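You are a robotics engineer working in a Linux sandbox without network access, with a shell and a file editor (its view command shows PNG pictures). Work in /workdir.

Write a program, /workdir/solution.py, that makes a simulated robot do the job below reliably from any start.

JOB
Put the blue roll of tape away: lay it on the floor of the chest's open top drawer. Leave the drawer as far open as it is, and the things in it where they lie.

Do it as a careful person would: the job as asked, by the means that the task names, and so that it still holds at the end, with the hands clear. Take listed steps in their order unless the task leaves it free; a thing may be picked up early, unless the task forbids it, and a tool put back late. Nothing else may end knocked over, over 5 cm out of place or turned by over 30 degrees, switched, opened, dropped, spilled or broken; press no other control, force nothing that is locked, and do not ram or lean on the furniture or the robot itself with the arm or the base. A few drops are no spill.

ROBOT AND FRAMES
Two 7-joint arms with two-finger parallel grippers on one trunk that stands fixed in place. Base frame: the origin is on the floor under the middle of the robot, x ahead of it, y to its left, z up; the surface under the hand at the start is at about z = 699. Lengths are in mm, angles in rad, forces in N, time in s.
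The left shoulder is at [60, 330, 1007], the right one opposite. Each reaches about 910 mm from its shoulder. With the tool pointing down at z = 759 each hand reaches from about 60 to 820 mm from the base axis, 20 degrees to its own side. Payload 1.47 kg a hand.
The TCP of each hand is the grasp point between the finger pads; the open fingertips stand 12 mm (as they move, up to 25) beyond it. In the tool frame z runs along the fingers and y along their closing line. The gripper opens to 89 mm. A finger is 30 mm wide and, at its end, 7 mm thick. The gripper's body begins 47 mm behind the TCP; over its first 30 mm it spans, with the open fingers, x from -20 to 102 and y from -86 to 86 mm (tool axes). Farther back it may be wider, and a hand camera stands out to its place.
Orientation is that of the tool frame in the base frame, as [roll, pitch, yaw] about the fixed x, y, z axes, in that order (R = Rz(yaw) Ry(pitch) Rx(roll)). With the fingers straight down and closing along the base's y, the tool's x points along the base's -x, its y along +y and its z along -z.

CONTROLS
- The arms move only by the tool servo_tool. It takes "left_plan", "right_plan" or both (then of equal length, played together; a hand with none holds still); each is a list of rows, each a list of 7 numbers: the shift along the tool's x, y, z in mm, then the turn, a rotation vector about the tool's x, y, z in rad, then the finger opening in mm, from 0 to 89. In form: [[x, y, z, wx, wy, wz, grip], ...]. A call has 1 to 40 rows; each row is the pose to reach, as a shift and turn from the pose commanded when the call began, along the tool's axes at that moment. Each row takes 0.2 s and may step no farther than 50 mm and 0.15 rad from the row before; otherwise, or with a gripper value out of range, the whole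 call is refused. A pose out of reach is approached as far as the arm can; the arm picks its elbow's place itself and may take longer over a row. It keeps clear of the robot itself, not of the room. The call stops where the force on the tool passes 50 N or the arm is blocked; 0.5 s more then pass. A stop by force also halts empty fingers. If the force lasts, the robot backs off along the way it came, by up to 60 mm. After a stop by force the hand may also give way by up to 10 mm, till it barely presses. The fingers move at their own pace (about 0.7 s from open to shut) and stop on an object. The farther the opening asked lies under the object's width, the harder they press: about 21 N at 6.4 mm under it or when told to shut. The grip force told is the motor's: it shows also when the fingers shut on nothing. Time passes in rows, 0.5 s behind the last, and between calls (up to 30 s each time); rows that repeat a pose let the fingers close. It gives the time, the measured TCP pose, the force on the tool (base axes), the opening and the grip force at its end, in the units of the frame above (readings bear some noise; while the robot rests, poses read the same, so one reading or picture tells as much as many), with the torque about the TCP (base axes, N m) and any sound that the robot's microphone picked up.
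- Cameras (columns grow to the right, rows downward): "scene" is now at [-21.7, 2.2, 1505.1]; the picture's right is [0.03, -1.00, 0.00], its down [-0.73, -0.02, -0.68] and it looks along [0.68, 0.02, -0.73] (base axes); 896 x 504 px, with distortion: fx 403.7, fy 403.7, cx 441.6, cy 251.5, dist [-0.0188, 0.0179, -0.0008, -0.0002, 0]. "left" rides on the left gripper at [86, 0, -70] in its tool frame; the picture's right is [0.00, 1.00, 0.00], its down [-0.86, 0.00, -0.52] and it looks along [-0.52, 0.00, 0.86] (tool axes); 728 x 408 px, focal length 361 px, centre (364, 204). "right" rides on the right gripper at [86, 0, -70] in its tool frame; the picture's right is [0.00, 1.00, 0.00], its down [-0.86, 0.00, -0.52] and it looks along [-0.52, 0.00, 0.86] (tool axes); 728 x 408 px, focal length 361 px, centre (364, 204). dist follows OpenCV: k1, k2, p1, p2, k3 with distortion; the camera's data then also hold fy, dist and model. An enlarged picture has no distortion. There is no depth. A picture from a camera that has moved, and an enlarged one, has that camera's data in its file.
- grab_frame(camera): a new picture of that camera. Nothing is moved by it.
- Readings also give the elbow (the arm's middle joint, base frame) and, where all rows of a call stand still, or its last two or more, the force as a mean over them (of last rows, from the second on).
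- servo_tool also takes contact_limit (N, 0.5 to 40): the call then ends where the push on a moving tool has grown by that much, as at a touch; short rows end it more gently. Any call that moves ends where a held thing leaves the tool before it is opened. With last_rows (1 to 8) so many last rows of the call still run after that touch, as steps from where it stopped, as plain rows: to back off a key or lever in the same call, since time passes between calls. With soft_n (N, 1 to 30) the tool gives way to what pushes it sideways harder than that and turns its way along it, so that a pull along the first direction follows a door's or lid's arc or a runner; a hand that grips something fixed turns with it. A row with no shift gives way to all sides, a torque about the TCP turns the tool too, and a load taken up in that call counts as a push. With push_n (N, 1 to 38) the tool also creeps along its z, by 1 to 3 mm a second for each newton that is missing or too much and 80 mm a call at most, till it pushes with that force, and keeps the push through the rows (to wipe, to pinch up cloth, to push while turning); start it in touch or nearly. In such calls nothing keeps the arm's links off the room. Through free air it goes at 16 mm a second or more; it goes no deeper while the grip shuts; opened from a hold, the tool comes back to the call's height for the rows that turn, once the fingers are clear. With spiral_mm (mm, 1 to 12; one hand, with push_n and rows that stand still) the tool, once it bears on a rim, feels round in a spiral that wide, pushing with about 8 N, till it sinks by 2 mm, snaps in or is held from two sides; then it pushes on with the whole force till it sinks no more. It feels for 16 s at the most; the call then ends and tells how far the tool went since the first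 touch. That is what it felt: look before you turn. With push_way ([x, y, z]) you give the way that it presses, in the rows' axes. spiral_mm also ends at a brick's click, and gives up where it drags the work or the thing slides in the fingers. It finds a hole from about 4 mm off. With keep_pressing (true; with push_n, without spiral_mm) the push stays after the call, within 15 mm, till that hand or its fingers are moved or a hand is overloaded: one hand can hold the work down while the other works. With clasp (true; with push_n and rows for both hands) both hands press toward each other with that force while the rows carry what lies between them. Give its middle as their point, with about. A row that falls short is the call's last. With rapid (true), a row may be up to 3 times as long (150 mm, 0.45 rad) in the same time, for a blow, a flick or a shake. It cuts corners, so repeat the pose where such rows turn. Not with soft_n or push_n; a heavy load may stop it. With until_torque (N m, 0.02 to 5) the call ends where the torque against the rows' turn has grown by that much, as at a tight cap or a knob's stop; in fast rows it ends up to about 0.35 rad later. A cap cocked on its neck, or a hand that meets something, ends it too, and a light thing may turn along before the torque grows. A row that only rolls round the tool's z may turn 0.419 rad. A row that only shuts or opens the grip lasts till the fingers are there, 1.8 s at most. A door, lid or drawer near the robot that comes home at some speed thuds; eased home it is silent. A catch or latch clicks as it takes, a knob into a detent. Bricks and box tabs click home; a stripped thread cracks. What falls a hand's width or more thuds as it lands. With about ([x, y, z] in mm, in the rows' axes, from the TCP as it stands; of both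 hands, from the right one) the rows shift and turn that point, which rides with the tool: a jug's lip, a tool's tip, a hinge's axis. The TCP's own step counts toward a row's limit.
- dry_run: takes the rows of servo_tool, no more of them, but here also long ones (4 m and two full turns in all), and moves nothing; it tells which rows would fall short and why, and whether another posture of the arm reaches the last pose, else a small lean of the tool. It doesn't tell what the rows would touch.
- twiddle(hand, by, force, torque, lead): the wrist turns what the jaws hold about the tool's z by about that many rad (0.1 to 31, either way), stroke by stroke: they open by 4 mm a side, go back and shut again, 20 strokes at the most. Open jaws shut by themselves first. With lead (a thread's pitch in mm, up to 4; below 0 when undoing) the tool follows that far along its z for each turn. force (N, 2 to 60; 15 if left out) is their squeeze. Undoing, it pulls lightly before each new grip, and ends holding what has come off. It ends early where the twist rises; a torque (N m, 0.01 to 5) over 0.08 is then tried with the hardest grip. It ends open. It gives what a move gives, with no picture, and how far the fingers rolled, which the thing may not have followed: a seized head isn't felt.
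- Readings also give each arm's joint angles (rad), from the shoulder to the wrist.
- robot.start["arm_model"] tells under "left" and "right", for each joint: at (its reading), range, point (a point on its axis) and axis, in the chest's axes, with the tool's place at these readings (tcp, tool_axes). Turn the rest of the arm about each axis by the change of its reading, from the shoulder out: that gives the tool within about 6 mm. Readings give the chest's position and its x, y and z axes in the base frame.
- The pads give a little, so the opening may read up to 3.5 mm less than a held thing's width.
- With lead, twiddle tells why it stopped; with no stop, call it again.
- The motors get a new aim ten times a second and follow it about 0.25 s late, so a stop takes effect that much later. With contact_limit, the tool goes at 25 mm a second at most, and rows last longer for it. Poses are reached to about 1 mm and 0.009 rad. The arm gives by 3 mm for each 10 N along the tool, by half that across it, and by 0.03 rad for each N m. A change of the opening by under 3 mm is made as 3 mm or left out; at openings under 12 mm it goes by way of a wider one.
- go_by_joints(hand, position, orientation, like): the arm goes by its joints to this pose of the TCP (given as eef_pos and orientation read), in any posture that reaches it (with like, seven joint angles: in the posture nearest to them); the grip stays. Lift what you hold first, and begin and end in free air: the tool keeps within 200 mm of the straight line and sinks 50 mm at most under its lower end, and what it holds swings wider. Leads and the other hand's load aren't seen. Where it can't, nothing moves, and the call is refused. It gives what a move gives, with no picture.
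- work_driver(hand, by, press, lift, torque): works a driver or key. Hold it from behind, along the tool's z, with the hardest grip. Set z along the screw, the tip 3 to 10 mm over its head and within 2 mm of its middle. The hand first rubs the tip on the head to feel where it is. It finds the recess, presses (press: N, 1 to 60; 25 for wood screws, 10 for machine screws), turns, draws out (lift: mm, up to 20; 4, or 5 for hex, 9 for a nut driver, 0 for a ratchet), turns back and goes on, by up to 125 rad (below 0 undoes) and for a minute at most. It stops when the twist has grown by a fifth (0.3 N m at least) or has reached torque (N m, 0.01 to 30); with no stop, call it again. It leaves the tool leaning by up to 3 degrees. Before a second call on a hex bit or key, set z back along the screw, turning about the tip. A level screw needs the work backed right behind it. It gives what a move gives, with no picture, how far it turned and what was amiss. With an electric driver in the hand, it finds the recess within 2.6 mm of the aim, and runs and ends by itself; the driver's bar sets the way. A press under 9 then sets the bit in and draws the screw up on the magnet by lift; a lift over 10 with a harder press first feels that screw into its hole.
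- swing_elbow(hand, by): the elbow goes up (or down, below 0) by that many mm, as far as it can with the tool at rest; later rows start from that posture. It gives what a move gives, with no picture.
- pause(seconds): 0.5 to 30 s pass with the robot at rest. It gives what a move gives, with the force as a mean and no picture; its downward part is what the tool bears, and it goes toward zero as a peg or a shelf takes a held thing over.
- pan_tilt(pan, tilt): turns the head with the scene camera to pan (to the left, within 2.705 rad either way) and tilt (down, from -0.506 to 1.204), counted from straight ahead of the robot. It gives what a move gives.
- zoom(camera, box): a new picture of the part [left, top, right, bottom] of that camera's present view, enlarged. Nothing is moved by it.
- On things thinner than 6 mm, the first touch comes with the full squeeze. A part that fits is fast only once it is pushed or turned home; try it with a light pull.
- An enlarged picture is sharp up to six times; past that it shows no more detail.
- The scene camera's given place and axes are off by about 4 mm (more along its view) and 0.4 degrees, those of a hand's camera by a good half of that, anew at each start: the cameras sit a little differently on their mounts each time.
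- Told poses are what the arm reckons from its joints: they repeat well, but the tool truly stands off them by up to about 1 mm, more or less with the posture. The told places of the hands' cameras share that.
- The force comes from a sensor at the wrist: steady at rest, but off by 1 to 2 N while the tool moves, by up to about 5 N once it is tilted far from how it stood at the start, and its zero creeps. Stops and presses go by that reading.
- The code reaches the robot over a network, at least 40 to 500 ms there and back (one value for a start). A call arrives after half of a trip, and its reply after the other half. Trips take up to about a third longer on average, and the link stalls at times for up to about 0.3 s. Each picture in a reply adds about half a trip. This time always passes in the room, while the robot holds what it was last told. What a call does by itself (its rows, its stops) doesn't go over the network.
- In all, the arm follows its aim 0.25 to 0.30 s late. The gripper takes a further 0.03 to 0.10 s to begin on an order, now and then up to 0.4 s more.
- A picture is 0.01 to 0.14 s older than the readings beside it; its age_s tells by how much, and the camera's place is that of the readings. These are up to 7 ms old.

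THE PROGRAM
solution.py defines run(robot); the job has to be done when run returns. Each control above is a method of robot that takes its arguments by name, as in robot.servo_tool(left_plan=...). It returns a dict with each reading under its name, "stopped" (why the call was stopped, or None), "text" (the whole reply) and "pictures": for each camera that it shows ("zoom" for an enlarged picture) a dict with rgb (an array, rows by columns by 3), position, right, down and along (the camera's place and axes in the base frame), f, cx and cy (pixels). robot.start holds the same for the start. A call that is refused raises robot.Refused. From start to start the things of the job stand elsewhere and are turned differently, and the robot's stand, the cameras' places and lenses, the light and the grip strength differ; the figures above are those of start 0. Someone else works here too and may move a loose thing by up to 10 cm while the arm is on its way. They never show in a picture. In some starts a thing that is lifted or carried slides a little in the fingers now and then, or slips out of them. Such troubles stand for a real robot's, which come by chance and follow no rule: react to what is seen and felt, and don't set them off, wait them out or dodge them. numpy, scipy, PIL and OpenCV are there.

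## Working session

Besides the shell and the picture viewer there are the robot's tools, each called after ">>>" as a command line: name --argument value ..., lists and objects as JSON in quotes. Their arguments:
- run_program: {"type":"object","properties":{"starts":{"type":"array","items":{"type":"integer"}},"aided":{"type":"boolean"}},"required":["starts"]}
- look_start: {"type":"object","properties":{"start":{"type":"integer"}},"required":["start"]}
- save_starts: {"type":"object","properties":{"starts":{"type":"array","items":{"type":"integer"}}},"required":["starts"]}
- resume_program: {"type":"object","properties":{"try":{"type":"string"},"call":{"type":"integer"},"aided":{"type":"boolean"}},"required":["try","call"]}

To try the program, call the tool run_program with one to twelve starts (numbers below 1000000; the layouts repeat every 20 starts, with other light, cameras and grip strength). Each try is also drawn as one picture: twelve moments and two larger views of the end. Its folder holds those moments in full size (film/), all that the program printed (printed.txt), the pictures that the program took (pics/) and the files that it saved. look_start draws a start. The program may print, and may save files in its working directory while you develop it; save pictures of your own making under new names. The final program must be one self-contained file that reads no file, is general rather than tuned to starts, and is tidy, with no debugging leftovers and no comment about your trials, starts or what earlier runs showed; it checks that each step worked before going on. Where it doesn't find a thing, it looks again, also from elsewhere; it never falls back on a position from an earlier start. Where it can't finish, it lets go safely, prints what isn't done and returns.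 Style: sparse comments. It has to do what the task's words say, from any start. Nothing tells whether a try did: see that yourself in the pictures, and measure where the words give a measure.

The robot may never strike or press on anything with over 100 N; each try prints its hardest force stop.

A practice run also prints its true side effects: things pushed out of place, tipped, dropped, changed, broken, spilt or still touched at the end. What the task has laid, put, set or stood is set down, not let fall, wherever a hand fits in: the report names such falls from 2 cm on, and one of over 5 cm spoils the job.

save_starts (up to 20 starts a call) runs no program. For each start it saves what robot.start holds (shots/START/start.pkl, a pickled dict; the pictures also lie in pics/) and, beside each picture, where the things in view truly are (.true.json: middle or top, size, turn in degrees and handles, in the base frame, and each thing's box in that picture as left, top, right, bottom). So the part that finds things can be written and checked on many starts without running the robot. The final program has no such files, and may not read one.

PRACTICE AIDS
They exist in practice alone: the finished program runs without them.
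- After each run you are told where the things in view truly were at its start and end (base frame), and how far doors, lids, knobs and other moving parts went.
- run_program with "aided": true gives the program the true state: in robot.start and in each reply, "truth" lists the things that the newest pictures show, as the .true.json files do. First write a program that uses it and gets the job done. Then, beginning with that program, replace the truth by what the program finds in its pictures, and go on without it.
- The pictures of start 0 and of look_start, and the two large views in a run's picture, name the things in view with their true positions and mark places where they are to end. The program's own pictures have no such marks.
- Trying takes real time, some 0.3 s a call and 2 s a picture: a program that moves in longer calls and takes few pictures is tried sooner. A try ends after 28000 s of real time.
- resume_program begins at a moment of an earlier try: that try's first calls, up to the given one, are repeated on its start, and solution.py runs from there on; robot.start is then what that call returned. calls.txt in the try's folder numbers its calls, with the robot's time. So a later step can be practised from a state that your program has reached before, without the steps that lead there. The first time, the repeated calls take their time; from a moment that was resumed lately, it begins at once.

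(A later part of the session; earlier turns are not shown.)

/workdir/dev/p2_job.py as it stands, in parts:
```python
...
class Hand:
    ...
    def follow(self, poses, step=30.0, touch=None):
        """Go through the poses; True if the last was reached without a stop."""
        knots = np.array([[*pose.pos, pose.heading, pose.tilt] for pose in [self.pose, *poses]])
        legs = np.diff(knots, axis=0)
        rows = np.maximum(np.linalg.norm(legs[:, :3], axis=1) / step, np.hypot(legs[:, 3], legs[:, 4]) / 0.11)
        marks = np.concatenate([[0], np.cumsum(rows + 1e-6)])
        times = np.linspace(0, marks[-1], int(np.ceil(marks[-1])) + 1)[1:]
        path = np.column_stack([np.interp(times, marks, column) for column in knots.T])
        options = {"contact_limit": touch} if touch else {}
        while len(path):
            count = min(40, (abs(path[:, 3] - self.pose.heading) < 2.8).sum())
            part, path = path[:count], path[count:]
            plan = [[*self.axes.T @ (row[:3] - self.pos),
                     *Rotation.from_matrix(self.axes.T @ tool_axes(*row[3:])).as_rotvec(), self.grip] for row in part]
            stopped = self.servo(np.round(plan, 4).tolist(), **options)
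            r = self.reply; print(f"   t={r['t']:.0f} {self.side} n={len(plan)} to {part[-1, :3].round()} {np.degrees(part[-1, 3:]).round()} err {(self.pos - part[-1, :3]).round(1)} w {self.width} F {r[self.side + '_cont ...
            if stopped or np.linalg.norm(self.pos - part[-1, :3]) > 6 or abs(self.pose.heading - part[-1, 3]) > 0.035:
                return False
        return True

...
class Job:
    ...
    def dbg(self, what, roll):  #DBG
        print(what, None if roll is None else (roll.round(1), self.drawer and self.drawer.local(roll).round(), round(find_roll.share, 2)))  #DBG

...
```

View /workdir/pics/a.png

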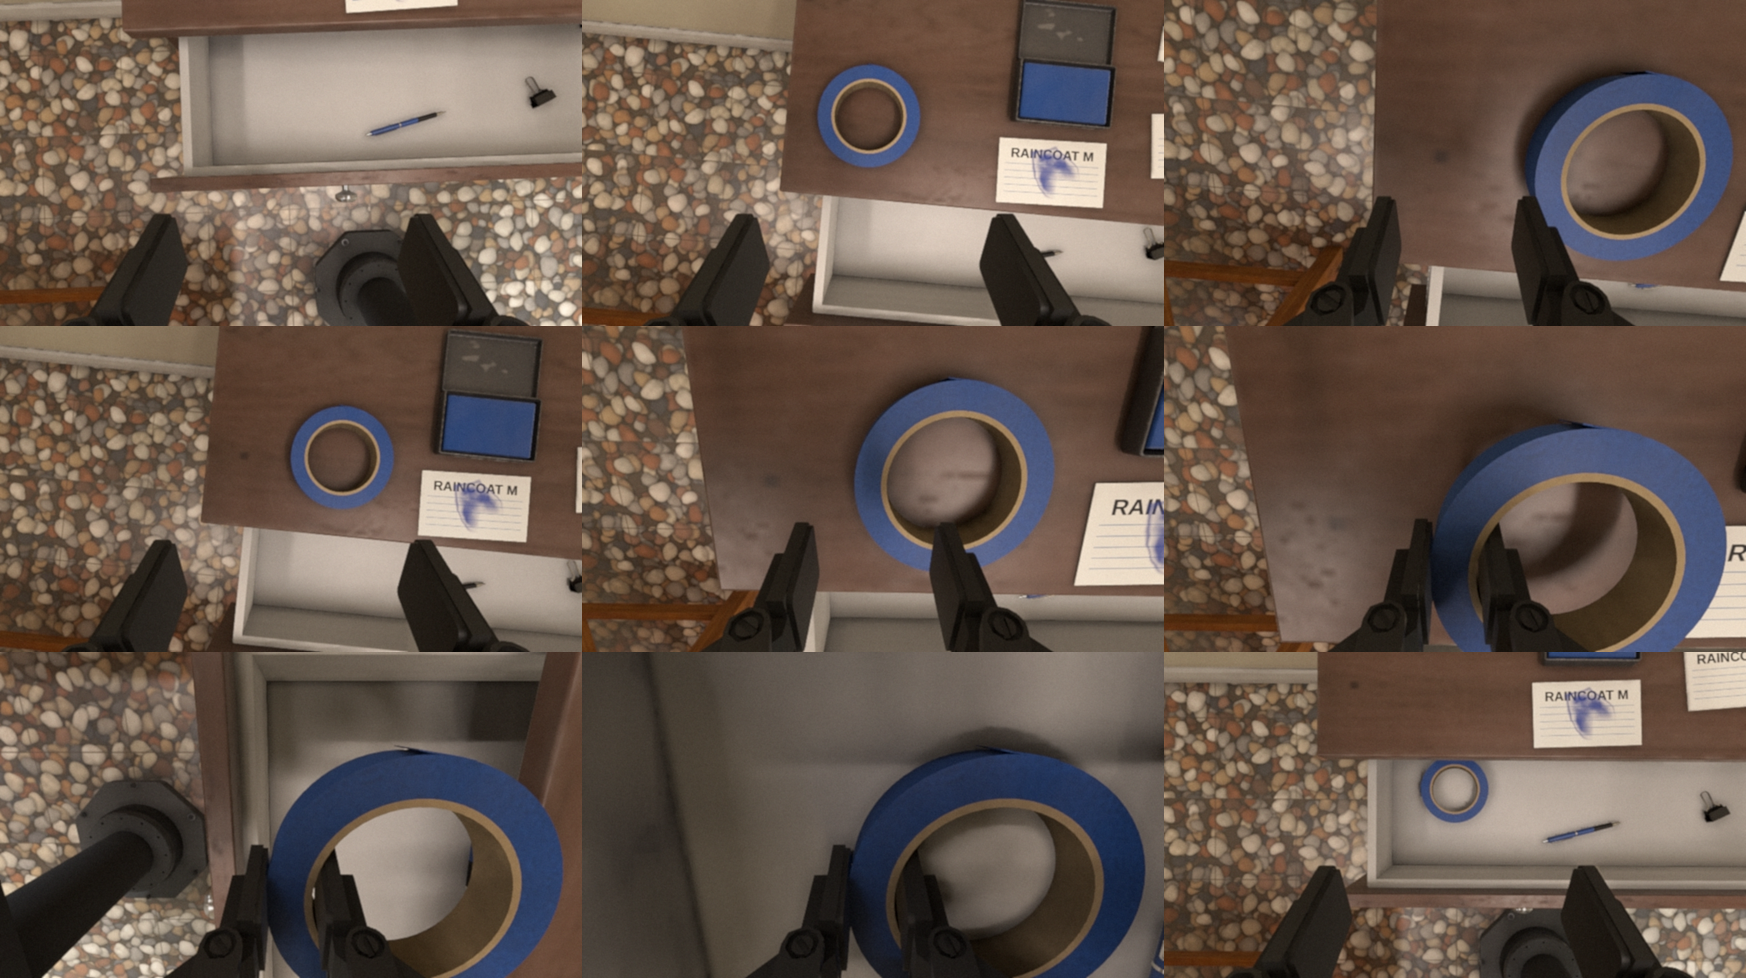

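View /workdir/runs/004_start10/film.png

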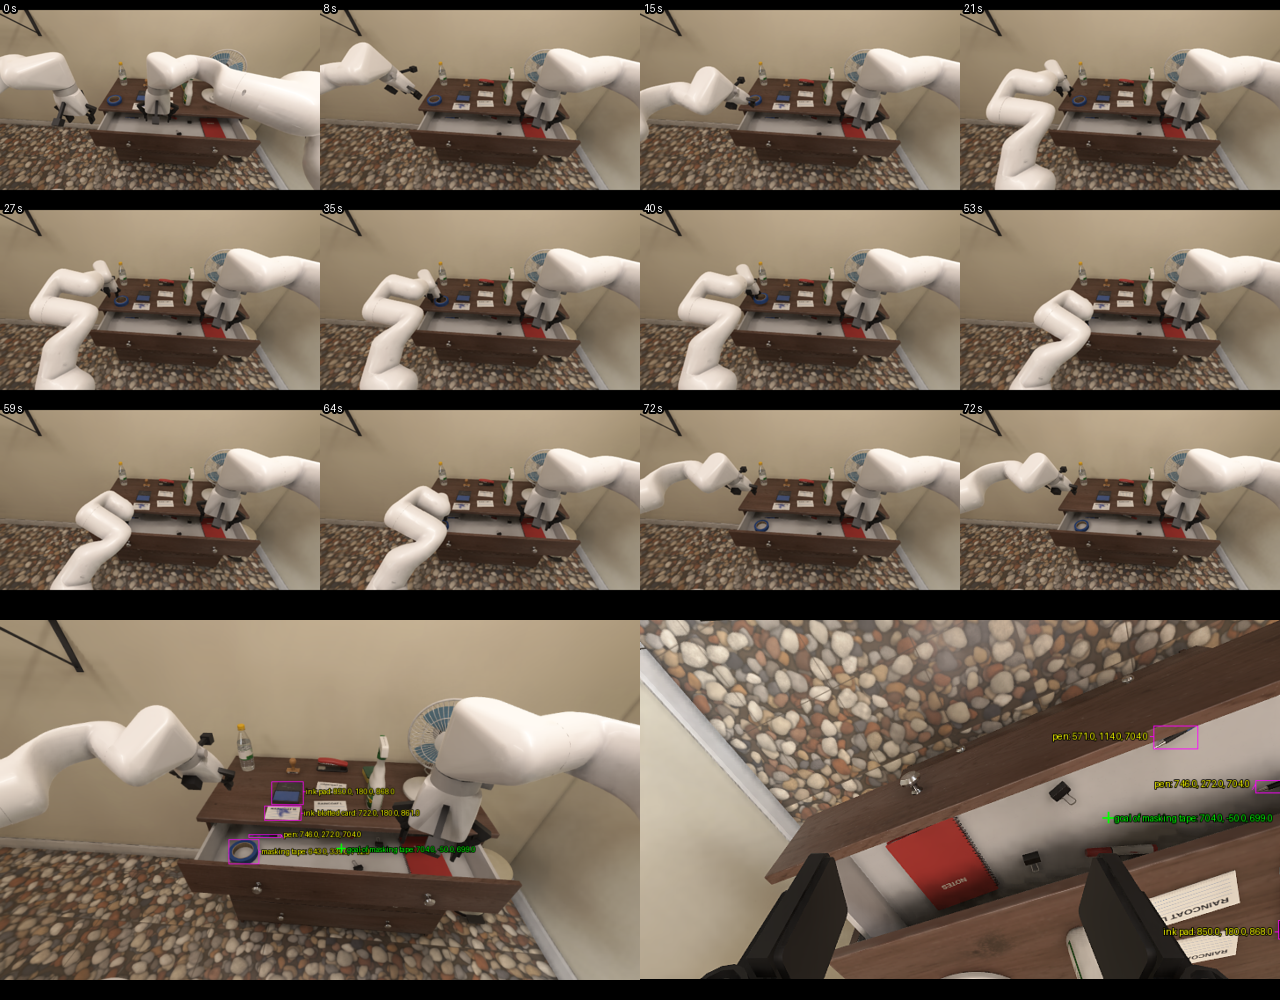

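```bash
cd /workdir; cat > dev/dbg.py <<'E'

import builtins as _b
_log = open("log.txt", "w")
def print(*a, **k):
    _b.print(*a, file=_log, flush=True)
    if str(a[0]).startswith(("Not done", "done", "Done", "LOOK", "!")): _b.print(*a)
np.set_printoptions(legacy="1.25", suppress=True)
E
sed -i 's/, stopped or "", \[l for l in r\[.text.\].split(.\\n.) if not l.startswith((.t:., .left., .right., .chest., .head.))\] or "")/, [l[:150] for l in r["text"].split("\\n") if not l.startswith(("t:", "left", "right", "chest", "head"))] or "")/' dev/p2_job.py; grep -c 'l\[:150\]' dev/p2_job.py
cat > dev/mk.sh <<'E'
cd /workdir; cat dev/p1_vision.py dev/p2_job.py dev/dbg.py $1 > solution.py; python3 -m py_compile solution.py
E
sh dev/mk.sh
```

```text
1
```

>>> run_program --starts '[12,15,9,7,18]' --aided true

```text
start 12: the program ran to its end; ended at 104 s after 65 calls; force stops 0; side effects: none; picture: runs/005_start12/film.png
truly, at the start (base frame, mm): masking tape middle [933.0, 174.0, 872.0], turned -121.0 degrees; top chest drawer inside top [804.0, -250.0, 699.0], turned -90.0 degrees
truly, at the end (base frame, mm): masking tape middle [747.0, 104.0, 712.0], turned 156.0 degrees; top chest drawer inside top [804.0, -250.0, 699.0], turned -90.0 degrees; ink-blotted card middle [822.0, -20.0, 861.0], turned -88.0 degrees; ink pad middle [950.0, -20.0, 868.0], turned -90.0 degrees; pen middle [846.0, 72.0, 704.0], turned -87.0 degrees; pen middle [671.0, -86.0, 704.0], turned -76.0 degrees; index card middle [870.0, -200.0, 861.0], turned -85.0 degrees
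truly, parts that move: stapler arm turns from 0 (shut) to 9 (open) degrees: -0 at the start, -0 to -0 on the way, -0 at the end; top chest drawer slides from 0 (shut) to 373 (open) mm: 200 at the start, 200 to 200 on the way, 200 at the end
done

start 15: the program ran to its end; ended at 102 s after 50 calls; force stops 0; side effects: none; picture: runs/005_start15/film.png
truly, at the start (base frame, mm): masking tape middle [939.0, 223.0, 872.0], turned 9.0 degrees; top chest drawer inside top [754.0, -250.0, 699.0], turned -90.0 degrees
truly, at the end (base frame, mm): masking tape middle [693.0, 133.0, 712.0], turned -69.0 degrees; top chest drawer inside top [754.0, -250.0, 699.0], turned -90.0 degrees; ink-blotted card middle [772.0, -20.0, 861.0], turned -88.0 degrees; ink pad middle [900.0, -20.0, 868.0], turned -90.0 degrees; pen middle [796.0, 72.0, 704.0], turned -87.0 degrees
truly, parts that move: stapler arm turns from 0 (shut) to 9 (open) degrees: -0 at the start, -0 to -0 on the way, -0 at the end; top chest drawer slides from 0 (shut) to 373 (open) mm: 200 at the start, 200 to 200 on the way, 200 at the end
done

start 9: the program ran to its end; ended at 106 s after 72 calls; force stops 0; side effects: none; picture: runs/005_start9/film.png
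truly, at the start (base frame, mm): masking tape middle [445.0, 920.0, 872.0], turned 21.0 degrees; top chest drawer inside top [675.0, 462.0, 699.0], turned -45.0 degrees; ink-blotted card middle [525.0, 638.0, 861.0], turned -43.0 degrees
truly, at the end (base frame, mm): masking tape middle [345.0, 709.0, 712.0], turned 134.0 degrees; top chest drawer inside top [675.0, 462.0, 699.0], turned -45.0 degrees; ink-blotted card middle [525.0, 638.0, 861.0], turned -43.0 degrees; ink pad middle [615.0, 728.0, 868.0], turned -45.0 degrees
truly, parts that move: top chest drawer slides from 0 (shut) to 373 (open) mm: 200 at the start, 200 to 200 on the way, 200 at the end
done

start 7: the program ran to its end; ended at 66 s after 35 calls; force stops 0; side effects: none; picture: runs/005_start7/film.png
truly, at the start (base frame, mm): masking tape middle [892.0, -270.0, 872.0], turned 104.0 degrees; top chest drawer inside top [533.0, -533.0, 699.0], turned -135.0 degrees; index card middle [615.0, -544.0, 861.0], turned -130.0 degrees; ink-blotted card middle [709.0, -383.0, 861.0], turned -133.0 degrees; top chest drawer middle [488.0, -488.0, 730.0], slid to 200.0 (shut 0.0, open 373.0); spray bottle middle [524.0, -693.0, 995.0], turned 135.0 degrees; pen middle [555.0, -323.0, 704.0], turned -121.0 degrees; binder clip middle [432.0, -516.0, 708.0], turned -110.0 degrees
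truly, at the end (base frame, mm): masking tape middle [750.0, -236.0, 712.0], turned 143.0 degrees; top chest drawer inside top [533.0, -533.0, 699.0], turned -135.0 degrees; ink-blotted card middle [709.0, -383.0, 861.0], turned -133.0 degrees; ink pad middle [799.0, -473.0, 868.0], turned -135.0 degrees; index card middle [615.0, -544.0, 861.0], turned -130.0 degrees; pen middle [555.0, -323.0, 704.0], turned -121.0 degrees; pen middle [790.0, -335.0, 704.0], turned -132.0 degrees
truly, parts that move: top chest drawer slides from 0 (shut) to 373 (open) mm: 200 at the start, 200 to 200 on the way, 200 at the end
done

start 18: the program ran to its end; ended at 59 s after 30 calls; force stops 0; side effects: none; picture: runs/005_start18/film.png
truly, at the start (base frame, mm): masking tape middle [503.0, 561.0, 872.0], turned -111.0 degrees; top chest drawer inside top [816.0, 179.0, 699.0], turned -45.0 degrees; ink-blotted card middle [666.0, 355.0, 861.0], turned -43.0 degrees; ink pad middle [757.0, 445.0, 868.0], turned -45.0 degrees; water bottle middle [728.0, 728.0, 966.0], turned 45.0 degrees; pen middle [618.0, 436.0, 704.0], turned -42.0 degrees
truly, at the end (base frame, mm): masking tape middle [502.0, 401.0, 712.0], turned -179.0 degrees; top chest drawer inside top [816.0, 179.0, 699.0], turned -45.0 degrees; ink-blotted card middle [666.0, 355.0, 861.0], turned -43.0 degrees; ink pad middle [757.0, 445.0, 868.0], turned -45.0 degrees; pen middle [618.0, 436.0, 704.0], turned -42.0 degrees
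truly, parts that move: top chest drawer slides from 0 (shut) to 373 (open) mm: 200 at the start, 200 to 200 on the way, 200 at the end
done
```

```bash
cd /workdir; ls runs/005_start12; cat > dev/lg.sh <<'E'
sed -E "s/\['stopped in row ([0-9]+).*force on the tool changed.*/TOUCH\1/; s/\[\"stopped in row ([0-9]+).*force on the tool changed.*/TOUCH\1/; s/array//g; s/, /,/g; s/ +/ /g" $1/log.txt | cut -c1-230
E
sh dev/lg.sh runs/005_start12; for s in 15 9; do echo == $s; sh dev/lg.sh runs/005_start$s | grep -v -E "^ t=.*spare [0-9]+ $"; done
```

```text
calls.txt
film
film.png
log.txt
pics
printed.txt
solution.py
search (([925.1,171.7,862.8]),None,0.78)
 t=2 right n=4 to [ 360. -200. 1120.] [167. 0.] err [ 0.4 0. -0.2] w 88.7 F [0.0,0.3,-0.3] q [0.8,-0.5,-0.2,2.1,-0.1,1.6,-2.4] spare 210 
 t=8 left n=26 to [ 681. 216. 1134.] [-23. 29.] err [-0.1 0.3 0.3] w 88.7 F [-0.7,-0.3,-0.4] q [0.9,0.2,-0.8,1.6,0.4,1.0,-0.4] spare 106 
 t=8 left n=2 to [ 701. 213. 1136.] [-10. 31.] err [-0. 0.1 0.1] w 88.7 F [-0.9,-0.7,-0.5] q [0.9,0.3,-0.9,1.5,0.3,0.9,-0.2] spare 99 
rough -89.4 [ 608. 770. -235. 197.] 466.5639
 t=10 left n=4 to [ 703. 125. 1086.] [-18. 31.] err [ 0.3 -0.5 -0.3] w 88.7 F [-0.9,-0.3,0.2] q [1.0,0.4,-0.8,1.5,0.4,0.8,-0.2] spare 103 
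 t=12 left n=5 to [ 582. 126. 1086.] [-21. 31.] err [-0.2 0.4 -0.5] w 88.7 F [-0.6,-0.3,-0.2] q [1.2,-0.2,-0.8,2.0,-0.2,0.7,0.1] spare 205 
drawer -90.3 [ 601.7 773.5 802.7 839.7 -247.6 296.4] ([65,72,72,46],0.29)
 t=15 left n=10 to [ 852. 185. 1090.] [-10. 44.] err [ 0.1 0.3 -2.3] w 88.7 F [-0.9,-0.7,-0.5] q [0.5,0.8,-0.7,1.0,0.7,0.7,-0.3] spare 32 
relocate (([935.2,175.7,862.1]),([-181., 934., 862.]),1.0)
 nearer 1 55 -15.0 14
 t=18 left n=5 to [862. 163. 951.] [-25. 55.] err [-0.6 0.3 2.4] w 54.7 F [-0.9,-0.4,-0.4] q [0.3,0.8,-0.1,1.2,1.2,0.3,-1.2] spare 71 
hover (([935.7,175.3,860.9]),([-180., 935., 861.]),0.88)
 t=20 left n=4 to [903. 143. 922.] [-25. 55.] err [ 0.5 0.1 -0.4] w 54.7 F [-1.1,-0.4,-0.4] q [0.3,1.1,-0.2,0.9,1.0,0.3,-1.0] spare 27 
 t=22 left n=8 to [915. 138. 895.] [-25. 55.] err [-0.5 0.1 -0.5] w 54.7 F [-0.6,-0.1,-0.1] q [0.3,1.2,-0.2,0.7,1.0,0.3,-0.9] spare 15 
 t=26 left n=16 to [914. 138. 879.] [-25. 55.] err [0.2 0.1 5.6] w 54.7 F [-0.9,-0.2,0.4] q [0.3,1.2,-0.2,0.7,1.0,0.3,-0.9] spare 15 TOUCH15
 t=27 left n=1 to [914. 138. 889.] [-25. 55.] err [-0.2 -0.2 -0.9] w 54.7 F [-1.0,-0.2,-0.7] q [0.3,1.2,-0.2,0.7,1.0,0.3,-0.9] spare 15 
 gripped 23.1 26.9 top 856.0 [-0.3,-0.2,0.3] 27.7
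 t=30 left n=4 to [914. 139. 918.] [-25. 55.] err [-0.2 -0.5 -0.3] w 23.1 F [-0.7,-0.2,-1.5] q [0.3,1.2,-0.2,0.8,1.0,0.4,-0.9] spare 16 
 t=31 left n=6 to [817. 139. 919.] [-25. 55.] err [11. -1. -0.5] w 0.0 F [-1.1,-0.7,0.1] q [0.3,0.8,0.1,1.4,1.3,0.1,-1.4] spare 100 ['stopped in row 6 (left hand): the held thing left the tool; the commanded pose is now the measur
carry False
 t=34 left n=3 to [829. 138. 962.] [-25. 55.] err [-0.4 0.4 -0.7] w 26.9 F [-1.0,-0.3,-0.1] q [0.3,0.7,-0.0,1.4,1.1,0.2,-1.2] spare 99 
 t=36 left n=5 to [ 782. 189. 1093.] [-11. 36.] err [-0.6 0.4 -1.1] w 88.4 F [-0.4,-0.5,-0.6] q [0.7,0.5,-0.7,1.3,0.5,0.8,-0.3] spare 68 
relocate (([897.1,178.8,863.2]),([-184., 896., 863.]),1.0)
 nearer 1 40 0.0 14
 t=38 left n=6 to [839. 145. 954.] [-10. 40.] err [ 0. -1.3 1.3] w 52.4 F [-1.1,-0.9,-0.5] q [0.6,0.9,-0.6,1.2,0.6,0.5,-0.3] spare 58 
hover (([897.4,179.8,860.4]),([-185., 896., 860.]),0.9)
 t=40 left n=4 to [874. 140. 923.] [-10. 40.] err [0.7 0.6 0.7] w 52.4 F [-0.6,-0.8,0.2] q [0.5,1.1,-0.5,0.9,0.6,0.6,-0.2] spare 27 
 t=42 left n=8 to [883. 138. 896.] [-10. 40.] err [-0.1 0.1 -0.5] w 52.4 F [-0.8,-0.7,0.2] q [0.5,1.1,-0.5,0.9,0.6,0.5,-0.2] spare 20 
 t=45 left n=16 to [883. 138. 881.] [-10. 40.] err [0. 0.3 5.8] w 52.7 F [-0.6,-0.7,0.5] q [0.5,1.2,-0.5,0.9,0.6,0.5,-0.2] spare 20 TOUCH14
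 t=46 left n=1 to [883. 138. 891.] [-11. 40.] err [ 0. -0.2 -0.3] w 52.4 F [-0.7,-0.7,-0.2] q [0.5,1.1,-0.5,0.9,0.6,0.5,-0.2] spare 20 
 gripped 22.8 24.4 top 855.7 [-0.9,-0.6,0.0] 28.3
 t=49 left n=4 to [883. 138. 919.] [-10. 40.] err [0.1 0.2 0.5] w 22.8 F [-0.5,-0.7,-0.8] q [0.5,1.1,-0.5,0.9,0.6,0.6,-0.2] spare 18 
 t=51 left n=4 to [824. 137. 922.] [-10. 40.] err [-0.2 -0.4 -0.9] w 22.8 F [-0.5,-0.6,-1.1] q [0.6,0.8,-0.5,1.3,0.6,0.4,-0.3] spare 75 
 t=52 left n=4 to [824. 137. 904.] [-10. 40.] err [0.4 0.5 0.5] w 22.8 F [-0.6,-0.8,-0.5] q [0.6,0.9,-0.5,1.3,0.6,0.4,-0.3] spare 75 
 t=57 left n=21 to [825. 138. 884.] [-10. 40.] err [ 0.3 -0.8 5.9] w 22.8 F [-0.6,-0.6,0.6] q [0.6,0.9,-0.5,1.3,0.6,0.3,-0.3] spare 75 TOUCH19
 set down at [ 0.7 -0.3 -3.6]
 t=58 left n=1 to [825. 137. 891.] [-10. 40.] err [-1.1 -0.1 -0.6] w 22.8 F [-0.5,-0.6,-0.8] q [0.6,0.9,-0.5,1.3,0.6,0.3,-0.3] spare 76 
carry True
 t=61 left n=5 to [825. 137. 962.] [-10. 40.] err [-0.7 -0.2 0.4] w 38.8 F [-0.6,-0.7,-0.1] q [0.6,0.8,-0.5,1.3,0.6,0.5,-0.2] spare 68 
 t=62 left n=6 to [ 769. 192. 1094.] [-11. 34.] err [-0.1 1. -1.4] w 88.7 F [-0.8,-0.8,-0.2] q [0.7,0.5,-0.6,1.4,0.4,0.8,-0.2] spare 74 
relocate (([840.4,180.6,861.8]),([-185., 839., 862.]),1.0)
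 plan 1 25 0.0 room 13.8 (14.852187690582825,-107.62215835405652,-1.5760951423447973)
 plan -1 25 0.0 room 13.8 None
 plan -1 30 0.0 room 13.8 None
 plan -1 35 0.0 room 13.8 None
 t=65 left n=6 to [798. 143. 953.] [-11. 25.] err [ 1.1 -0.1 2.3] w 50.7 F [-0.9,-0.4,0.3] q [0.6,0.8,-0.6,1.1,0.5,0.9,-0.2] spare 43 
hover (([840.5,181.1,859. ]),([-186., 840., 859.]),0.9)
 t=66 left n=3 to [821. 140. 922.] [-11. 25.] err [-0.4 0.4 -1.3] w 50.7 F [-0.4,-0.4,-0.2] q [0.5,1.0,-0.5,1.0,0.5,0.9,-0.1] spare 30 
 t=68 left n=7 to [827. 138. 895.] [-11. 25.] err [-0.3 0.1 -0.1] w 50.7 F [-0.5,-0.5,0.1] q [0.5,1.0,-0.5,1.0,0.5,0.8,-0.1] spare 27 
 t=72 left n=16 to [827. 138. 880.] [-11. 25.] err [ 0.3 -0.4 6.9] w 50.7 F [-0.7,-0.5,1.0] q [0.5,1.0,-0.5,1.0,0.5,0.8,-0.1] spare 27 TOUCH13
 t=72 left n=1 to [827. 138. 891.] [-11. 25.] err [-0.3 0. -0.6] w 50.7 F [-0.6,-0.5,0.1] q [0.5,1.0,-0.5,1.0,0.5,0.8,-0.1] spare 27 
 gripped 21.8 23.1 top 855.8 [-0.7,-0.5,0.1] 27.8
 t=75 left n=4 to [827. 138. 919.] [-11. 25.] err [0.1 0.4 0.2] w 21.8 F [-0.5,-0.4,-0.9] q [0.5,1.0,-0.5,0.9,0.5,0.9,-0.1] spare 22 
 t=79 left n=13 to [644. 109. 921.] [-90. 25.] err [ 0.1 -0.4 -0.3] w 21.8 F [-0.5,1.1,-1.9] q [0.3,0.5,-0.1,1.6,0.6,1.0,-1.6] spare 112 
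 t=88 left n=40 to [698. 109. 744.] [-90. 25.] err [-0.4 0.2 -0.6] w 21.8 F [-0.4,1.1,-1.8] q [0.2,0.9,-0.0,1.3,0.6,0.9,-1.8] spare 74 
 t=88 left n=1 to [702. 109. 740.] [-90. 25.] err [0.5 0.3 1. ] w 21.8 F [-0.5,1.2,-1.3] q [0.2,1.0,-0.0,1.3,0.6,0.9,-1.7] spare 69 
 t=92 left n=21 to [702. 109. 721.] [-90. 25.] err [ 0.1 -0.5 9.1] w 21.8 F [-0.8,0.8,-0.1] q [0.3,1.0,-0.1,1.3,0.6,0.9,-1.8] spare 68 TOUCH15
 set down at [ 0.6 -0.2 0.1]
 t=93 left n=1 to [702. 109. 731.] [-90. 25.] err [-0.5 0.3 -0.5] w 21.8 F [-0.5,1.2,-1.4] q [0.3,1.0,-0.1,1.3,0.6,0.9,-1.8] spare 69 
carry True
 t=96 left n=7 to [702. 109. 763.] [-90. 25.] err [-0.1 -0.7 0.2] w 38.1 F [-0.4,0.9,-0.8] q [0.3,0.9,-0.1,1.3,0.6,0.9,-1.7] spare 71 
 t=98 left n=4 to [698. 109. 781.] [-90. 25.] err [ 0.5 0.5 -0.5] w 13.9 F [-0.2,1.0,-0.5] q [0.3,0.9,-0.1,1.3,0.6,0.9,-1.7] spare 75 
 t=101 left n=13 to [699. 110. 962.] [-90. 25.] err [ 0.1 -0.7 0.1] w 13.9 F [-0.5,0.9,-0.5] q [0.2,0.7,-0.1,1.2,0.5,1.2,-1.5] spare 50 
 t=104 left n=12 to [ 673. 128. 1096.] [-18. 31.] err [0.3 0.5 0.8] w 88.7 F [-0.5,-0.5,0.2] q [0.7,0.2,-0.4,1.7,0.1,0.8,-0.1] spare 124 
relocate (([749.7,104.2,699.5]),([-108., 749., 700.]),0.83)
done
== 15
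search (([926.6,230. ,863.9]),None,0.59)
rough -90.6 [ 558. 714. -254. 142.] 432.7565
drawer -89.8 [ 548.6 719.9 799.8 837. -243.7 300.3] ([60,66,66,47],0.27)
relocate (([937.8,225.8,858. ]),([-223., 939., 858.]),1.0)
 nearer 1 50 -15.0 14
hover (([938.7,224.7,857.1]),([-221., 940., 857.]),0.91)
 t=31 left n=16 to [918. 186. 877.] [-22. 50.] err [ 0. -0.5 8.3] w 54.1 F [0.2,0.8,1.0] q [0.4,1.3,-0.7,0.7,1.4,0.6,-0.9] spare 14 TOUCH11
 gripped 22.8 26.0 top 856.0 [0.3,0.7,1.5] 28.2
 t=45 left n=21 to [763. 188. 878.] [-22. 50.] err [ 0.7 -0.7 12.6] w 22.8 F [0.7,0.4,0.1] q [0.7,0.7,-0.6,1.7,1.8,0.3,-1.6] spare 167 TOUCH12
 set down at [1.2 0.2 2.8]
carry True
relocate (([782.7,230.6,857.6]),([-228., 784., 858.]),1.0)
 plan 1 15 0.0 room 14.7 (13.394945292616669,-129.73579093771065,-1.5673328077053408)
 plan -1 15 0.0 room 14.7 (6.16408187045794,-145.73579093771065,1.5742598458844526)
hover (([781.9,229.9,856.9]),([-227., 783., 857.]),0.91)
 t=64 left n=16 to [773. 186. 877.] [-8. 15.] err [ 0.1 -0.2 8.9] w 49.6 F [0.0,0.4,0.6] q [0.7,1.0,-0.9,1.1,0.8,1.1,-0.3] spare 50 TOUCH11
 gripped 20.7 22.3 top 855.8 [0.5,-0.2,2.0] 28.1
 t=88 left n=21 to [648. 136. 719.] [-90. 15.] err [-0.4 0.1 10.7] w 20.7 F [-0.2,0.0,0.3] q [0.7,0.9,-0.5,1.6,0.9,0.9,-1.9] spare 121 TOUCH14
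 set down at [0.1 0.4 0.9]
carry True
relocate (([691.3,135.9,696.2]),([-133., 692., 696.]),0.94)
done
== 9
search (([445.7,918.7,859.6]),None,1.0)
rough -46.2 [ 601. 763. -353. -141.] 345.52225
drawer -45.19 [ 598.2 770.8 797.4 835.1 -343.6 176.4] ([34,36,36,36],0.22)
relocate (([447. ,919. ,859.5]),([-337., 965., 860.]),1.0)
 plan 1 15 0.0 room 15.1 (5.472629015172153,-121.61740678944591,-0.7886767263053311)
 plan -1 15 0.0 room 15.1 (8.018034908221116,-255.6174067894459,2.352915927284462)
hover (([447.3,918.6,857.2]),([-336., 965., 857.]),0.9)
 t=25 left n=16 to [409. 940. 876.] [56. 15.] err [-0.7 0.1 10.1] w 49.9 F [-0.3,-0.5,0.8] q [-0.7,0.8,-0.6,1.4,0.6,0.9,-0.4] spare 76 TOUCH10
 gripped 0.0 22.3 top 856.2 [-0.5,-0.6,0.2] 22.8
relocate (([476.2,849.7,857.6]),([-267., 937., 858.]),1.0)
 plan 1 15 0.0 room 15.1 (6.868180223895088,-121.61740678944591,-0.7886767263053311)
 plan -1 15 0.0 room 15.1 (9.413586116944051,-255.6174067894459,2.352915927284462)
hover (([476.2,849.5,856.8]),([-267., 937., 857.]),0.9)
 t=40 left n=16 to [439. 874. 877.] [51. 15.] err [0.2 0. 9.5] w 49.9 F [-0.4,-0.4,0.7] q [-0.5,0.6,-0.6,1.6,0.5,0.8,-0.4] spare 114 TOUCH9
 gripped 21.1 22.3 top 856.2 [-0.5,-0.3,0.1] 28.1
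 t=46 left n=17 to [276. 630. 915.] [135. 15.] err [ 81.1 138. -0.3] w 0.0 F [-0.5,-0.1,0.1] q [0.1,0.2,-1.0,2.1,0.1,0.7,0.5] spare 227 ['stopped in row 8 (left hand): the held thing left the tool; the commanded pose is now the me
carry False
relocate (([429. ,796.4,858.6]),([-263., 866., 859.]),1.0)
 plan 1 15 0.0 room 15.1 (6.9584460119135265,-121.61740678944591,-0.7886767263053311)
 plan -1 15 0.0 room 15.1 (9.503851904962493,-255.6174067894459,2.352915927284462)
hover (([428.5,796.3,856.8]),([-263., 865., 857.]),0.9)
 t=60 left n=16 to [391. 822. 877.] [52. 15.] err [0.2 0.5 9.3] w 50.9 F [-0.5,-0.1,0.6] q [1.2,-0.6,-2.1,1.9,-0.7,0.8,0.4] spare 183 TOUCH10
 gripped 20.8 22.3 top 856.2 [-0.4,-0.4,-0.1] 27.8
 t=64 left n=14 to [276. 630. 915.] [135. 15.] err [113.2 189.3 3.7] w 0.0 F [0.2,-0.2,0.5] q [1.2,-0.5,-2.0,1.9,-0.6,0.8,0.4] spare 179 ['stopped in row 1 (left hand): the held thing left the tool; the commanded pose is now the m
carry False
relocate (([428.4,799.5,857.9]),([-265., 867., 858.]),1.0)
 plan 1 15 0.0 room 15.1 (6.904808242475077,-121.61740678944591,-0.7886767263053311)
 plan -1 15 0.0 room 15.1 (9.45021413552404,-255.6174067894459,2.352915927284462)
hover (([427.8,799.2,857.2]),([-266., 867., 857.]),0.9)
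 t=76 left n=16 to [390. 824. 877.] [52. 15.] err [-0.7 0.5 8.8] w 50.9 F [-0.5,-0.2,0.8] q [1.3,-0.6,-2.1,1.9,-0.7,0.7,0.4] spare 182 TOUCH9
 gripped 21.1 22.3 top 856.2 [-0.4,-0.6,0.0] 28.0
 t=94 left n=21 to [318. 673. 720.] [135. 15.] err [ 0.4 0.4 20. ] w 20.4 F [-0.9,-0.5,0.0] q [0.1,0.6,-0.9,2.4,0.4,0.4,1.3] spare 298 TOUCH3
 set down at [ 0.4 1.7 10.6]
carry True
relocate (([347.9,707.3,697.1]),([-257., 745., 697.]),0.88)
done
```

```bash
cd /workdir; cat > dev/truthlog.py <<'E'

_run = run
def run(robot):
    class Spy:
        start = robot.start
        Refused = robot.Refused
        def __getattr__(self, name):
            f = getattr(robot, name)
            def call(**k):
                r = f(**k)
                if name == "grab_frame":
                    for t in r.get("truth") or []:
                        if t["name"] == "masking tape":
                            print("    TRUE", t["centre"], "tilt", t["tilt"], t["foot_top_z"])
                return r
            return call
    _run(Spy())
E
sed -i 's/spare {self.spare_reach(self.pose):.0f}"/el {r[self.side + "_elbow"][2]:.0f} spare {self.spare_reach(self.pose):.0f}"/' dev/p2_job.py; sh dev/mk.sh dev/truthlog.py
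```

```text
(no output)
```

>>> run_program --starts '[0,1,2,3,4,5,6,8,11,13,14,16]' --aided true

```text
start 0: the program ran to its end; ended at 67 s after 32 calls; force stops 0; side effects: none; picture: runs/006_start0/film.png
truly, at the start (base frame, mm): masking tape middle [851.0, -398.0, 872.0], turned -2.0 degrees; top chest drawer inside top [463.0, -604.0, 699.0], turned -135.0 degrees; index card middle [545.0, -615.0, 861.0], turned -130.0 degrees; ink-blotted card middle [638.0, -454.0, 861.0], turned -133.0 degrees; spray bottle middle [453.0, -763.0, 995.0], turned 135.0 degrees; ink pad middle [728.0, -544.0, 868.0], turned -135.0 degrees; top chest drawer middle [418.0, -559.0, 730.0], slid to 200.0 (shut 0.0, open 373.0); pen middle [484.0, -394.0, 704.0], turned -121.0 degrees; index card middle [637.0, -707.0, 861.0], turned -139.0 degrees; binder clip middle [361.0, -586.0, 708.0], turned -110.0 degrees; marker pen middle [525.0, -654.0, 708.0], turned -155.0 degrees
truly, at the end (base frame, mm): masking tape middle [705.0, -272.0, 712.0], turned 29.0 degrees; top chest drawer inside top [463.0, -604.0, 699.0], turned -135.0 degrees; ink-blotted card middle [638.0, -454.0, 861.0], turned -133.0 degrees; ink pad middle [728.0, -544.0, 868.0], turned -135.0 degrees; index card middle [545.0, -615.0, 861.0], turned -130.0 degrees; pen middle [719.0, -406.0, 704.0], turned -132.0 degrees; pen middle [484.0, -394.0, 704.0], turned -121.0 degrees
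truly, parts that move: top chest drawer slides from 0 (shut) to 373 (open) mm: 200 at the start, 200 to 200 on the way, 200 at the end
done

start 1: the program ran to its end; ended at 57 s after 31 calls; force stops 0; side effects: none; picture: runs/006_start1/film.png
truly, at the start (base frame, mm): masking tape middle [766.0, 203.0, 872.0], turned -88.0 degrees; top chest drawer inside top [754.0, -200.0, 699.0], turned -90.0 degrees
truly, at the end (base frame, mm): masking tape middle [692.0, 171.0, 712.0], turned -169.0 degrees; top chest drawer inside top [754.0, -200.0, 699.0], turned -90.0 degrees; ink-blotted card middle [772.0, 30.0, 861.0], turned -88.0 degrees; ink pad middle [900.0, 30.0, 868.0], turned -90.0 degrees; pen middle [796.0, 122.0, 704.0], turned -87.0 degrees; pen middle [621.0, -36.0, 704.0], turned -76.0 degrees
truly, parts that move: top chest drawer slides from 0 (shut) to 373 (open) mm: 200 at the start, 200 to 200 on the way, 200 at the end
done

start 2: the program ran to its end; ended at 87 s after 50 calls; force stops 0; side effects: none; picture: runs/006_start2/film.png
truly, at the start (base frame, mm): masking tape middle [917.0, 288.0, 872.0], turned -36.0 degrees; top chest drawer inside top [754.0, -100.0, 699.0], turned -90.0 degrees
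truly, at the end (base frame, mm): masking tape middle [690.0, 273.0, 712.0], turned -118.0 degrees; top chest drawer inside top [754.0, -100.0, 699.0], turned -90.0 degrees; ink-blotted card middle [772.0, 130.0, 861.0], turned -88.0 degrees; ink pad middle [900.0, 130.0, 868.0], turned -90.0 degrees; pen middle [796.0, 222.0, 704.0], turned -87.0 degrees; pen middle [621.0, 64.0, 704.0], turned -76.0 degrees
truly, parts that move: stapler arm turns from 0 (shut) to 9 (open) degrees: -0 at the start, -0 to -0 on the way, -0 at the end; top chest drawer slides from 0 (shut) to 373 (open) mm: 200 at the start, 200 to 200 on the way, 200 at the end
done

start 3: the program ran to its end; ended at 67 s after 31 calls; force stops 0; side effects: none; picture: runs/006_start3/film.png
truly, at the start (base frame, mm): masking tape middle [819.0, 395.0, 872.0], turned 105.0 degrees; top chest drawer inside top [754.0, -100.0, 699.0], turned -90.0 degrees; ink-blotted card middle [772.0, 130.0, 861.0], turned -88.0 degrees; pen middle [621.0, 64.0, 704.0], turned -76.0 degrees; index card middle [820.0, -50.0, 861.0], turned -85.0 degrees; top chest drawer middle [690.0, -100.0, 730.0], slid to 200.0 (shut 0.0, open 373.0); binder clip middle [670.0, -159.0, 708.0], turned -65.0 degrees
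truly, at the end (base frame, mm): masking tape middle [687.0, 274.0, 712.0], turned 16.0 degrees; top chest drawer inside top [754.0, -100.0, 699.0], turned -90.0 degrees; ink-blotted card middle [772.0, 130.0, 861.0], turned -88.0 degrees; ink pad middle [900.0, 130.0, 868.0], turned -90.0 degrees; pen middle [796.0, 222.0, 704.0], turned -87.0 degrees; pen middle [621.0, 64.0, 704.0], turned -76.0 degrees
truly, parts that move: top chest drawer slides from 0 (shut) to 373 (open) mm: 200 at the start, 200 to 200 on the way, 200 at the end
done

start 4: the program ran to its end; ended at 54 s after 31 calls; force stops 0; side effects: none; picture: runs/006_start4/film.png
truly, at the start (base frame, mm): masking tape middle [777.0, 129.0, 872.0], turned 22.0 degrees; top chest drawer inside top [754.0, -250.0, 699.0], turned -90.0 degrees
truly, at the end (base frame, mm): masking tape middle [693.0, 122.0, 712.0], turned -54.0 degrees; top chest drawer inside top [754.0, -250.0, 699.0], turned -90.0 degrees; ink-blotted card middle [772.0, -20.0, 861.0], turned -88.0 degrees; ink pad middle [900.0, -20.0, 868.0], turned -90.0 degrees; pen middle [796.0, 72.0, 704.0], turned -87.0 degrees
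truly, parts that move: top chest drawer slides from 0 (shut) to 373 (open) mm: 200 at the start, 200 to 200 on the way, 200 at the end
done

start 5: the program ran to its end; ended at 81 s after 49 calls; force stops 0; side effects: none; picture: runs/006_start5/film.png
truly, at the start (base frame, mm): masking tape middle [834.0, -553.0, 872.0], turned 95.0 degrees; top chest drawer inside top [463.0, -745.0, 699.0], turned -135.0 degrees; ink-blotted card middle [638.0, -595.0, 861.0], turned -133.0 degrees
truly, at the end (base frame, mm): masking tape middle [693.0, -434.0, 712.0], turned -169.0 degrees; ink-blotted card middle [638.0, -595.0, 861.0], turned -133.0 degrees; ink pad middle [728.0, -685.0, 868.0], turned -135.0 degrees; index card middle [545.0, -756.0, 861.0], turned -130.0 degrees; pen middle [719.0, -547.0, 704.0], turned -132.0 degrees; pen middle [485.0, -535.0, 704.0], turned -121.0 degrees
truly, parts that move: top chest drawer slides from 0 (shut) to 373 (open) mm: 200 at the start, 200 to 200 on the way, 200 at the end
done

start 6: the program ran to its end; ended at 59 s after 32 calls; force stops 0; side effects: none; picture: runs/006_start6/film.png
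truly, at the start (base frame, mm): masking tape middle [816.0, -428.0, 872.0], turned 157.0 degrees; top chest drawer inside top [392.0, -674.0, 699.0], turned -135.0 degrees; ink-blotted card middle [567.0, -524.0, 861.0], turned -133.0 degrees; index card middle [474.0, -686.0, 861.0], turned -130.0 degrees; spray bottle middle [382.0, -834.0, 995.0], turned 135.0 degrees; ink pad middle [658.0, -615.0, 868.0], turned -135.0 degrees; index card middle [566.0, -778.0, 861.0], turned -139.0 degrees
truly, at the end (base frame, mm): masking tape middle [618.0, -366.0, 712.0], turned -148.0 degrees; top chest drawer inside top [392.0, -674.0, 699.0], turned -135.0 degrees; ink-blotted card middle [567.0, -524.0, 861.0], turned -133.0 degrees; ink pad middle [658.0, -615.0, 868.0], turned -135.0 degrees; index card middle [474.0, -686.0, 861.0], turned -130.0 degrees; pen middle [414.0, -465.0, 704.0], turned -121.0 degrees; pen middle [649.0, -476.0, 704.0], turned -132.0 degrees
truly, parts that move: top chest drawer slides from 0 (shut) to 373 (open) mm: 200 at the start, 200 to 200 on the way, 200 at the end
done

start 8: the program ran to its end; ended at 93 s after 55 calls; force stops 0; side effects: none; picture: runs/006_start8/film.png
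truly, at the start (base frame, mm): masking tape middle [803.0, 565.0, 872.0], turned -150.0 degrees; top chest drawer inside top [754.0, 100.0, 699.0], turned -90.0 degrees; spray bottle middle [860.0, -20.0, 995.0], turned 180.0 degrees; binder clip middle [670.0, 41.0, 708.0], turned -65.0 degrees; top chest drawer middle [690.0, 100.0, 730.0], slid to 200.0 (shut 0.0, open 373.0); index card middle [820.0, 150.0, 861.0], turned -85.0 degrees
truly, at the end (base frame, mm): masking tape middle [696.0, 476.0, 712.0], turned -72.0 degrees; top chest drawer inside top [754.0, 100.0, 699.0], turned -90.0 degrees; ink-blotted card middle [772.0, 330.0, 861.0], turned -88.0 degrees; ink pad middle [900.0, 330.0, 868.0], turned -90.0 degrees; pen middle [796.0, 422.0, 704.0], turned -87.0 degrees; pen middle [621.0, 264.0, 704.0], turned -76.0 degrees; index card middle [820.0, 150.0, 861.0], turned -85.0 degrees
truly, parts that move: top chest drawer slides from 0 (shut) to 373 (open) mm: 200 at the start, 200 to 200 on the way, 200 at the end
done

start 11: the program ran to its end; ended at 67 s after 39 calls; force stops 0; side effects: none; picture: runs/006_start11/film.png
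truly, at the start (base frame, mm): masking tape middle [732.0, -487.0, 872.0], turned -122.0 degrees; top chest drawer inside top [392.0, -674.0, 699.0], turned -135.0 degrees; ink-blotted card middle [567.0, -524.0, 861.0], turned -133.0 degrees; index card middle [474.0, -686.0, 861.0], turned -130.0 degrees; spray bottle middle [382.0, -834.0, 995.0], turned 135.0 degrees; ink pad middle [658.0, -615.0, 868.0], turned -135.0 degrees; top chest drawer middle [347.0, -629.0, 730.0], slid to 200.0 (shut 0.0, open 373.0); pen middle [414.0, -465.0, 704.0], turned -121.0 degrees; index card middle [566.0, -778.0, 861.0], turned -139.0 degrees; marker pen middle [454.0, -724.0, 708.0], turned -155.0 degrees; pen middle [649.0, -476.0, 704.0], turned -132.0 degrees
truly, at the end (base frame, mm): masking tape middle [608.0, -374.0, 712.0], turned -66.0 degrees; top chest drawer inside top [392.0, -674.0, 699.0], turned -135.0 degrees; ink-blotted card middle [567.0, -524.0, 861.0], turned -133.0 degrees; ink pad middle [658.0, -615.0, 868.0], turned -135.0 degrees; index card middle [474.0, -686.0, 861.0], turned -130.0 degrees; pen middle [414.0, -465.0, 704.0], turned -121.0 degrees; pen middle [649.0, -476.0, 704.0], turned -132.0 degrees
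truly, parts that move: top chest drawer slides from 0 (shut) to 373 (open) mm: 200 at the start, 200 to 200 on the way, 200 at the end
done

start 13: the program ran to its end; ended at 95 s after 57 calls; force stops 0; side effects: none; picture: runs/006_start13/film.png
truly, at the start (base frame, mm): masking tape middle [919.0, 230.0, 872.0], turned 61.0 degrees; top chest drawer inside top [754.0, -200.0, 699.0], turned -90.0 degrees
truly, at the end (base frame, mm): masking tape middle [690.0, 163.0, 712.0], turned -14.0 degrees; top chest drawer inside top [754.0, -200.0, 699.0], turned -90.0 degrees; ink-blotted card middle [772.0, 30.0, 861.0], turned -88.0 degrees; ink pad middle [900.0, 30.0, 868.0], turned -90.0 degrees; pen middle [796.0, 122.0, 704.0], turned -87.0 degrees; pen middle [621.0, -36.0, 704.0], turned -76.0 degrees
truly, parts that move: stapler arm turns from 0 (shut) to 9 (open) degrees: -0 at the start, -0 to -0 on the way, -0 at the end; top chest drawer slides from 0 (shut) to 373 (open) mm: 200 at the start, 200 to 200 on the way, 200 at the end
done

start 14: the program ran to its end; ended at 61 s after 36 calls; force stops 0; side effects: none; picture: runs/006_start14/film.png
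truly, at the start (base frame, mm): masking tape middle [923.0, 178.0, 872.0], turned 143.0 degrees; top chest drawer inside top [754.0, -200.0, 699.0], turned -90.0 degrees
truly, at the end (base frame, mm): masking tape middle [692.0, 150.0, 712.0], turned 63.0 degrees; top chest drawer inside top [754.0, -200.0, 699.0], turned -90.0 degrees; ink-blotted card middle [772.0, 30.0, 861.0], turned -88.0 degrees; ink pad middle [900.0, 30.0, 868.0], turned -90.0 degrees; pen middle [796.0, 122.0, 704.0], turned -87.0 degrees; pen middle [621.0, -36.0, 704.0], turned -76.0 degrees; index card middle [820.0, -150.0, 861.0], turned -85.0 degrees
truly, parts that move: stapler arm turns from 0 (shut) to 9 (open) degrees: -0 at the start, -0 to -0 on the way, -0 at the end; top chest drawer slides from 0 (shut) to 373 (open) mm: 200 at the start, 200 to 200 on the way, 200 at the end
done

start 16: the program ran to its end; ended at 80 s after 38 calls; force stops 0; side effects: none; picture: runs/006_start16/film.png
truly, at the start (base frame, mm): masking tape middle [746.0, -674.0, 872.0], turned -173.0 degrees; top chest drawer inside top [321.0, -816.0, 699.0], turned -135.0 degrees; ink-blotted card middle [497.0, -666.0, 861.0], turned -133.0 degrees
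truly, at the end (base frame, mm): masking tape middle [565.0, -488.0, 712.0], turned -104.0 degrees; top chest drawer inside top [321.0, -816.0, 699.0], turned -135.0 degrees; ink-blotted card middle [497.0, -666.0, 861.0], turned -133.0 degrees; ink pad middle [587.0, -756.0, 868.0], turned -135.0 degrees; pen middle [578.0, -618.0, 704.0], turned -132.0 degrees; pen middle [343.0, -606.0, 704.0], turned -121.0 degrees; index card middle [403.0, -827.0, 861.0], turned -130.0 degrees
truly, parts that move: top chest drawer slides from 0 (shut) to 373 (open) mm: 200 at the start, 200 to 200 on the way, 200 at the end
done
```

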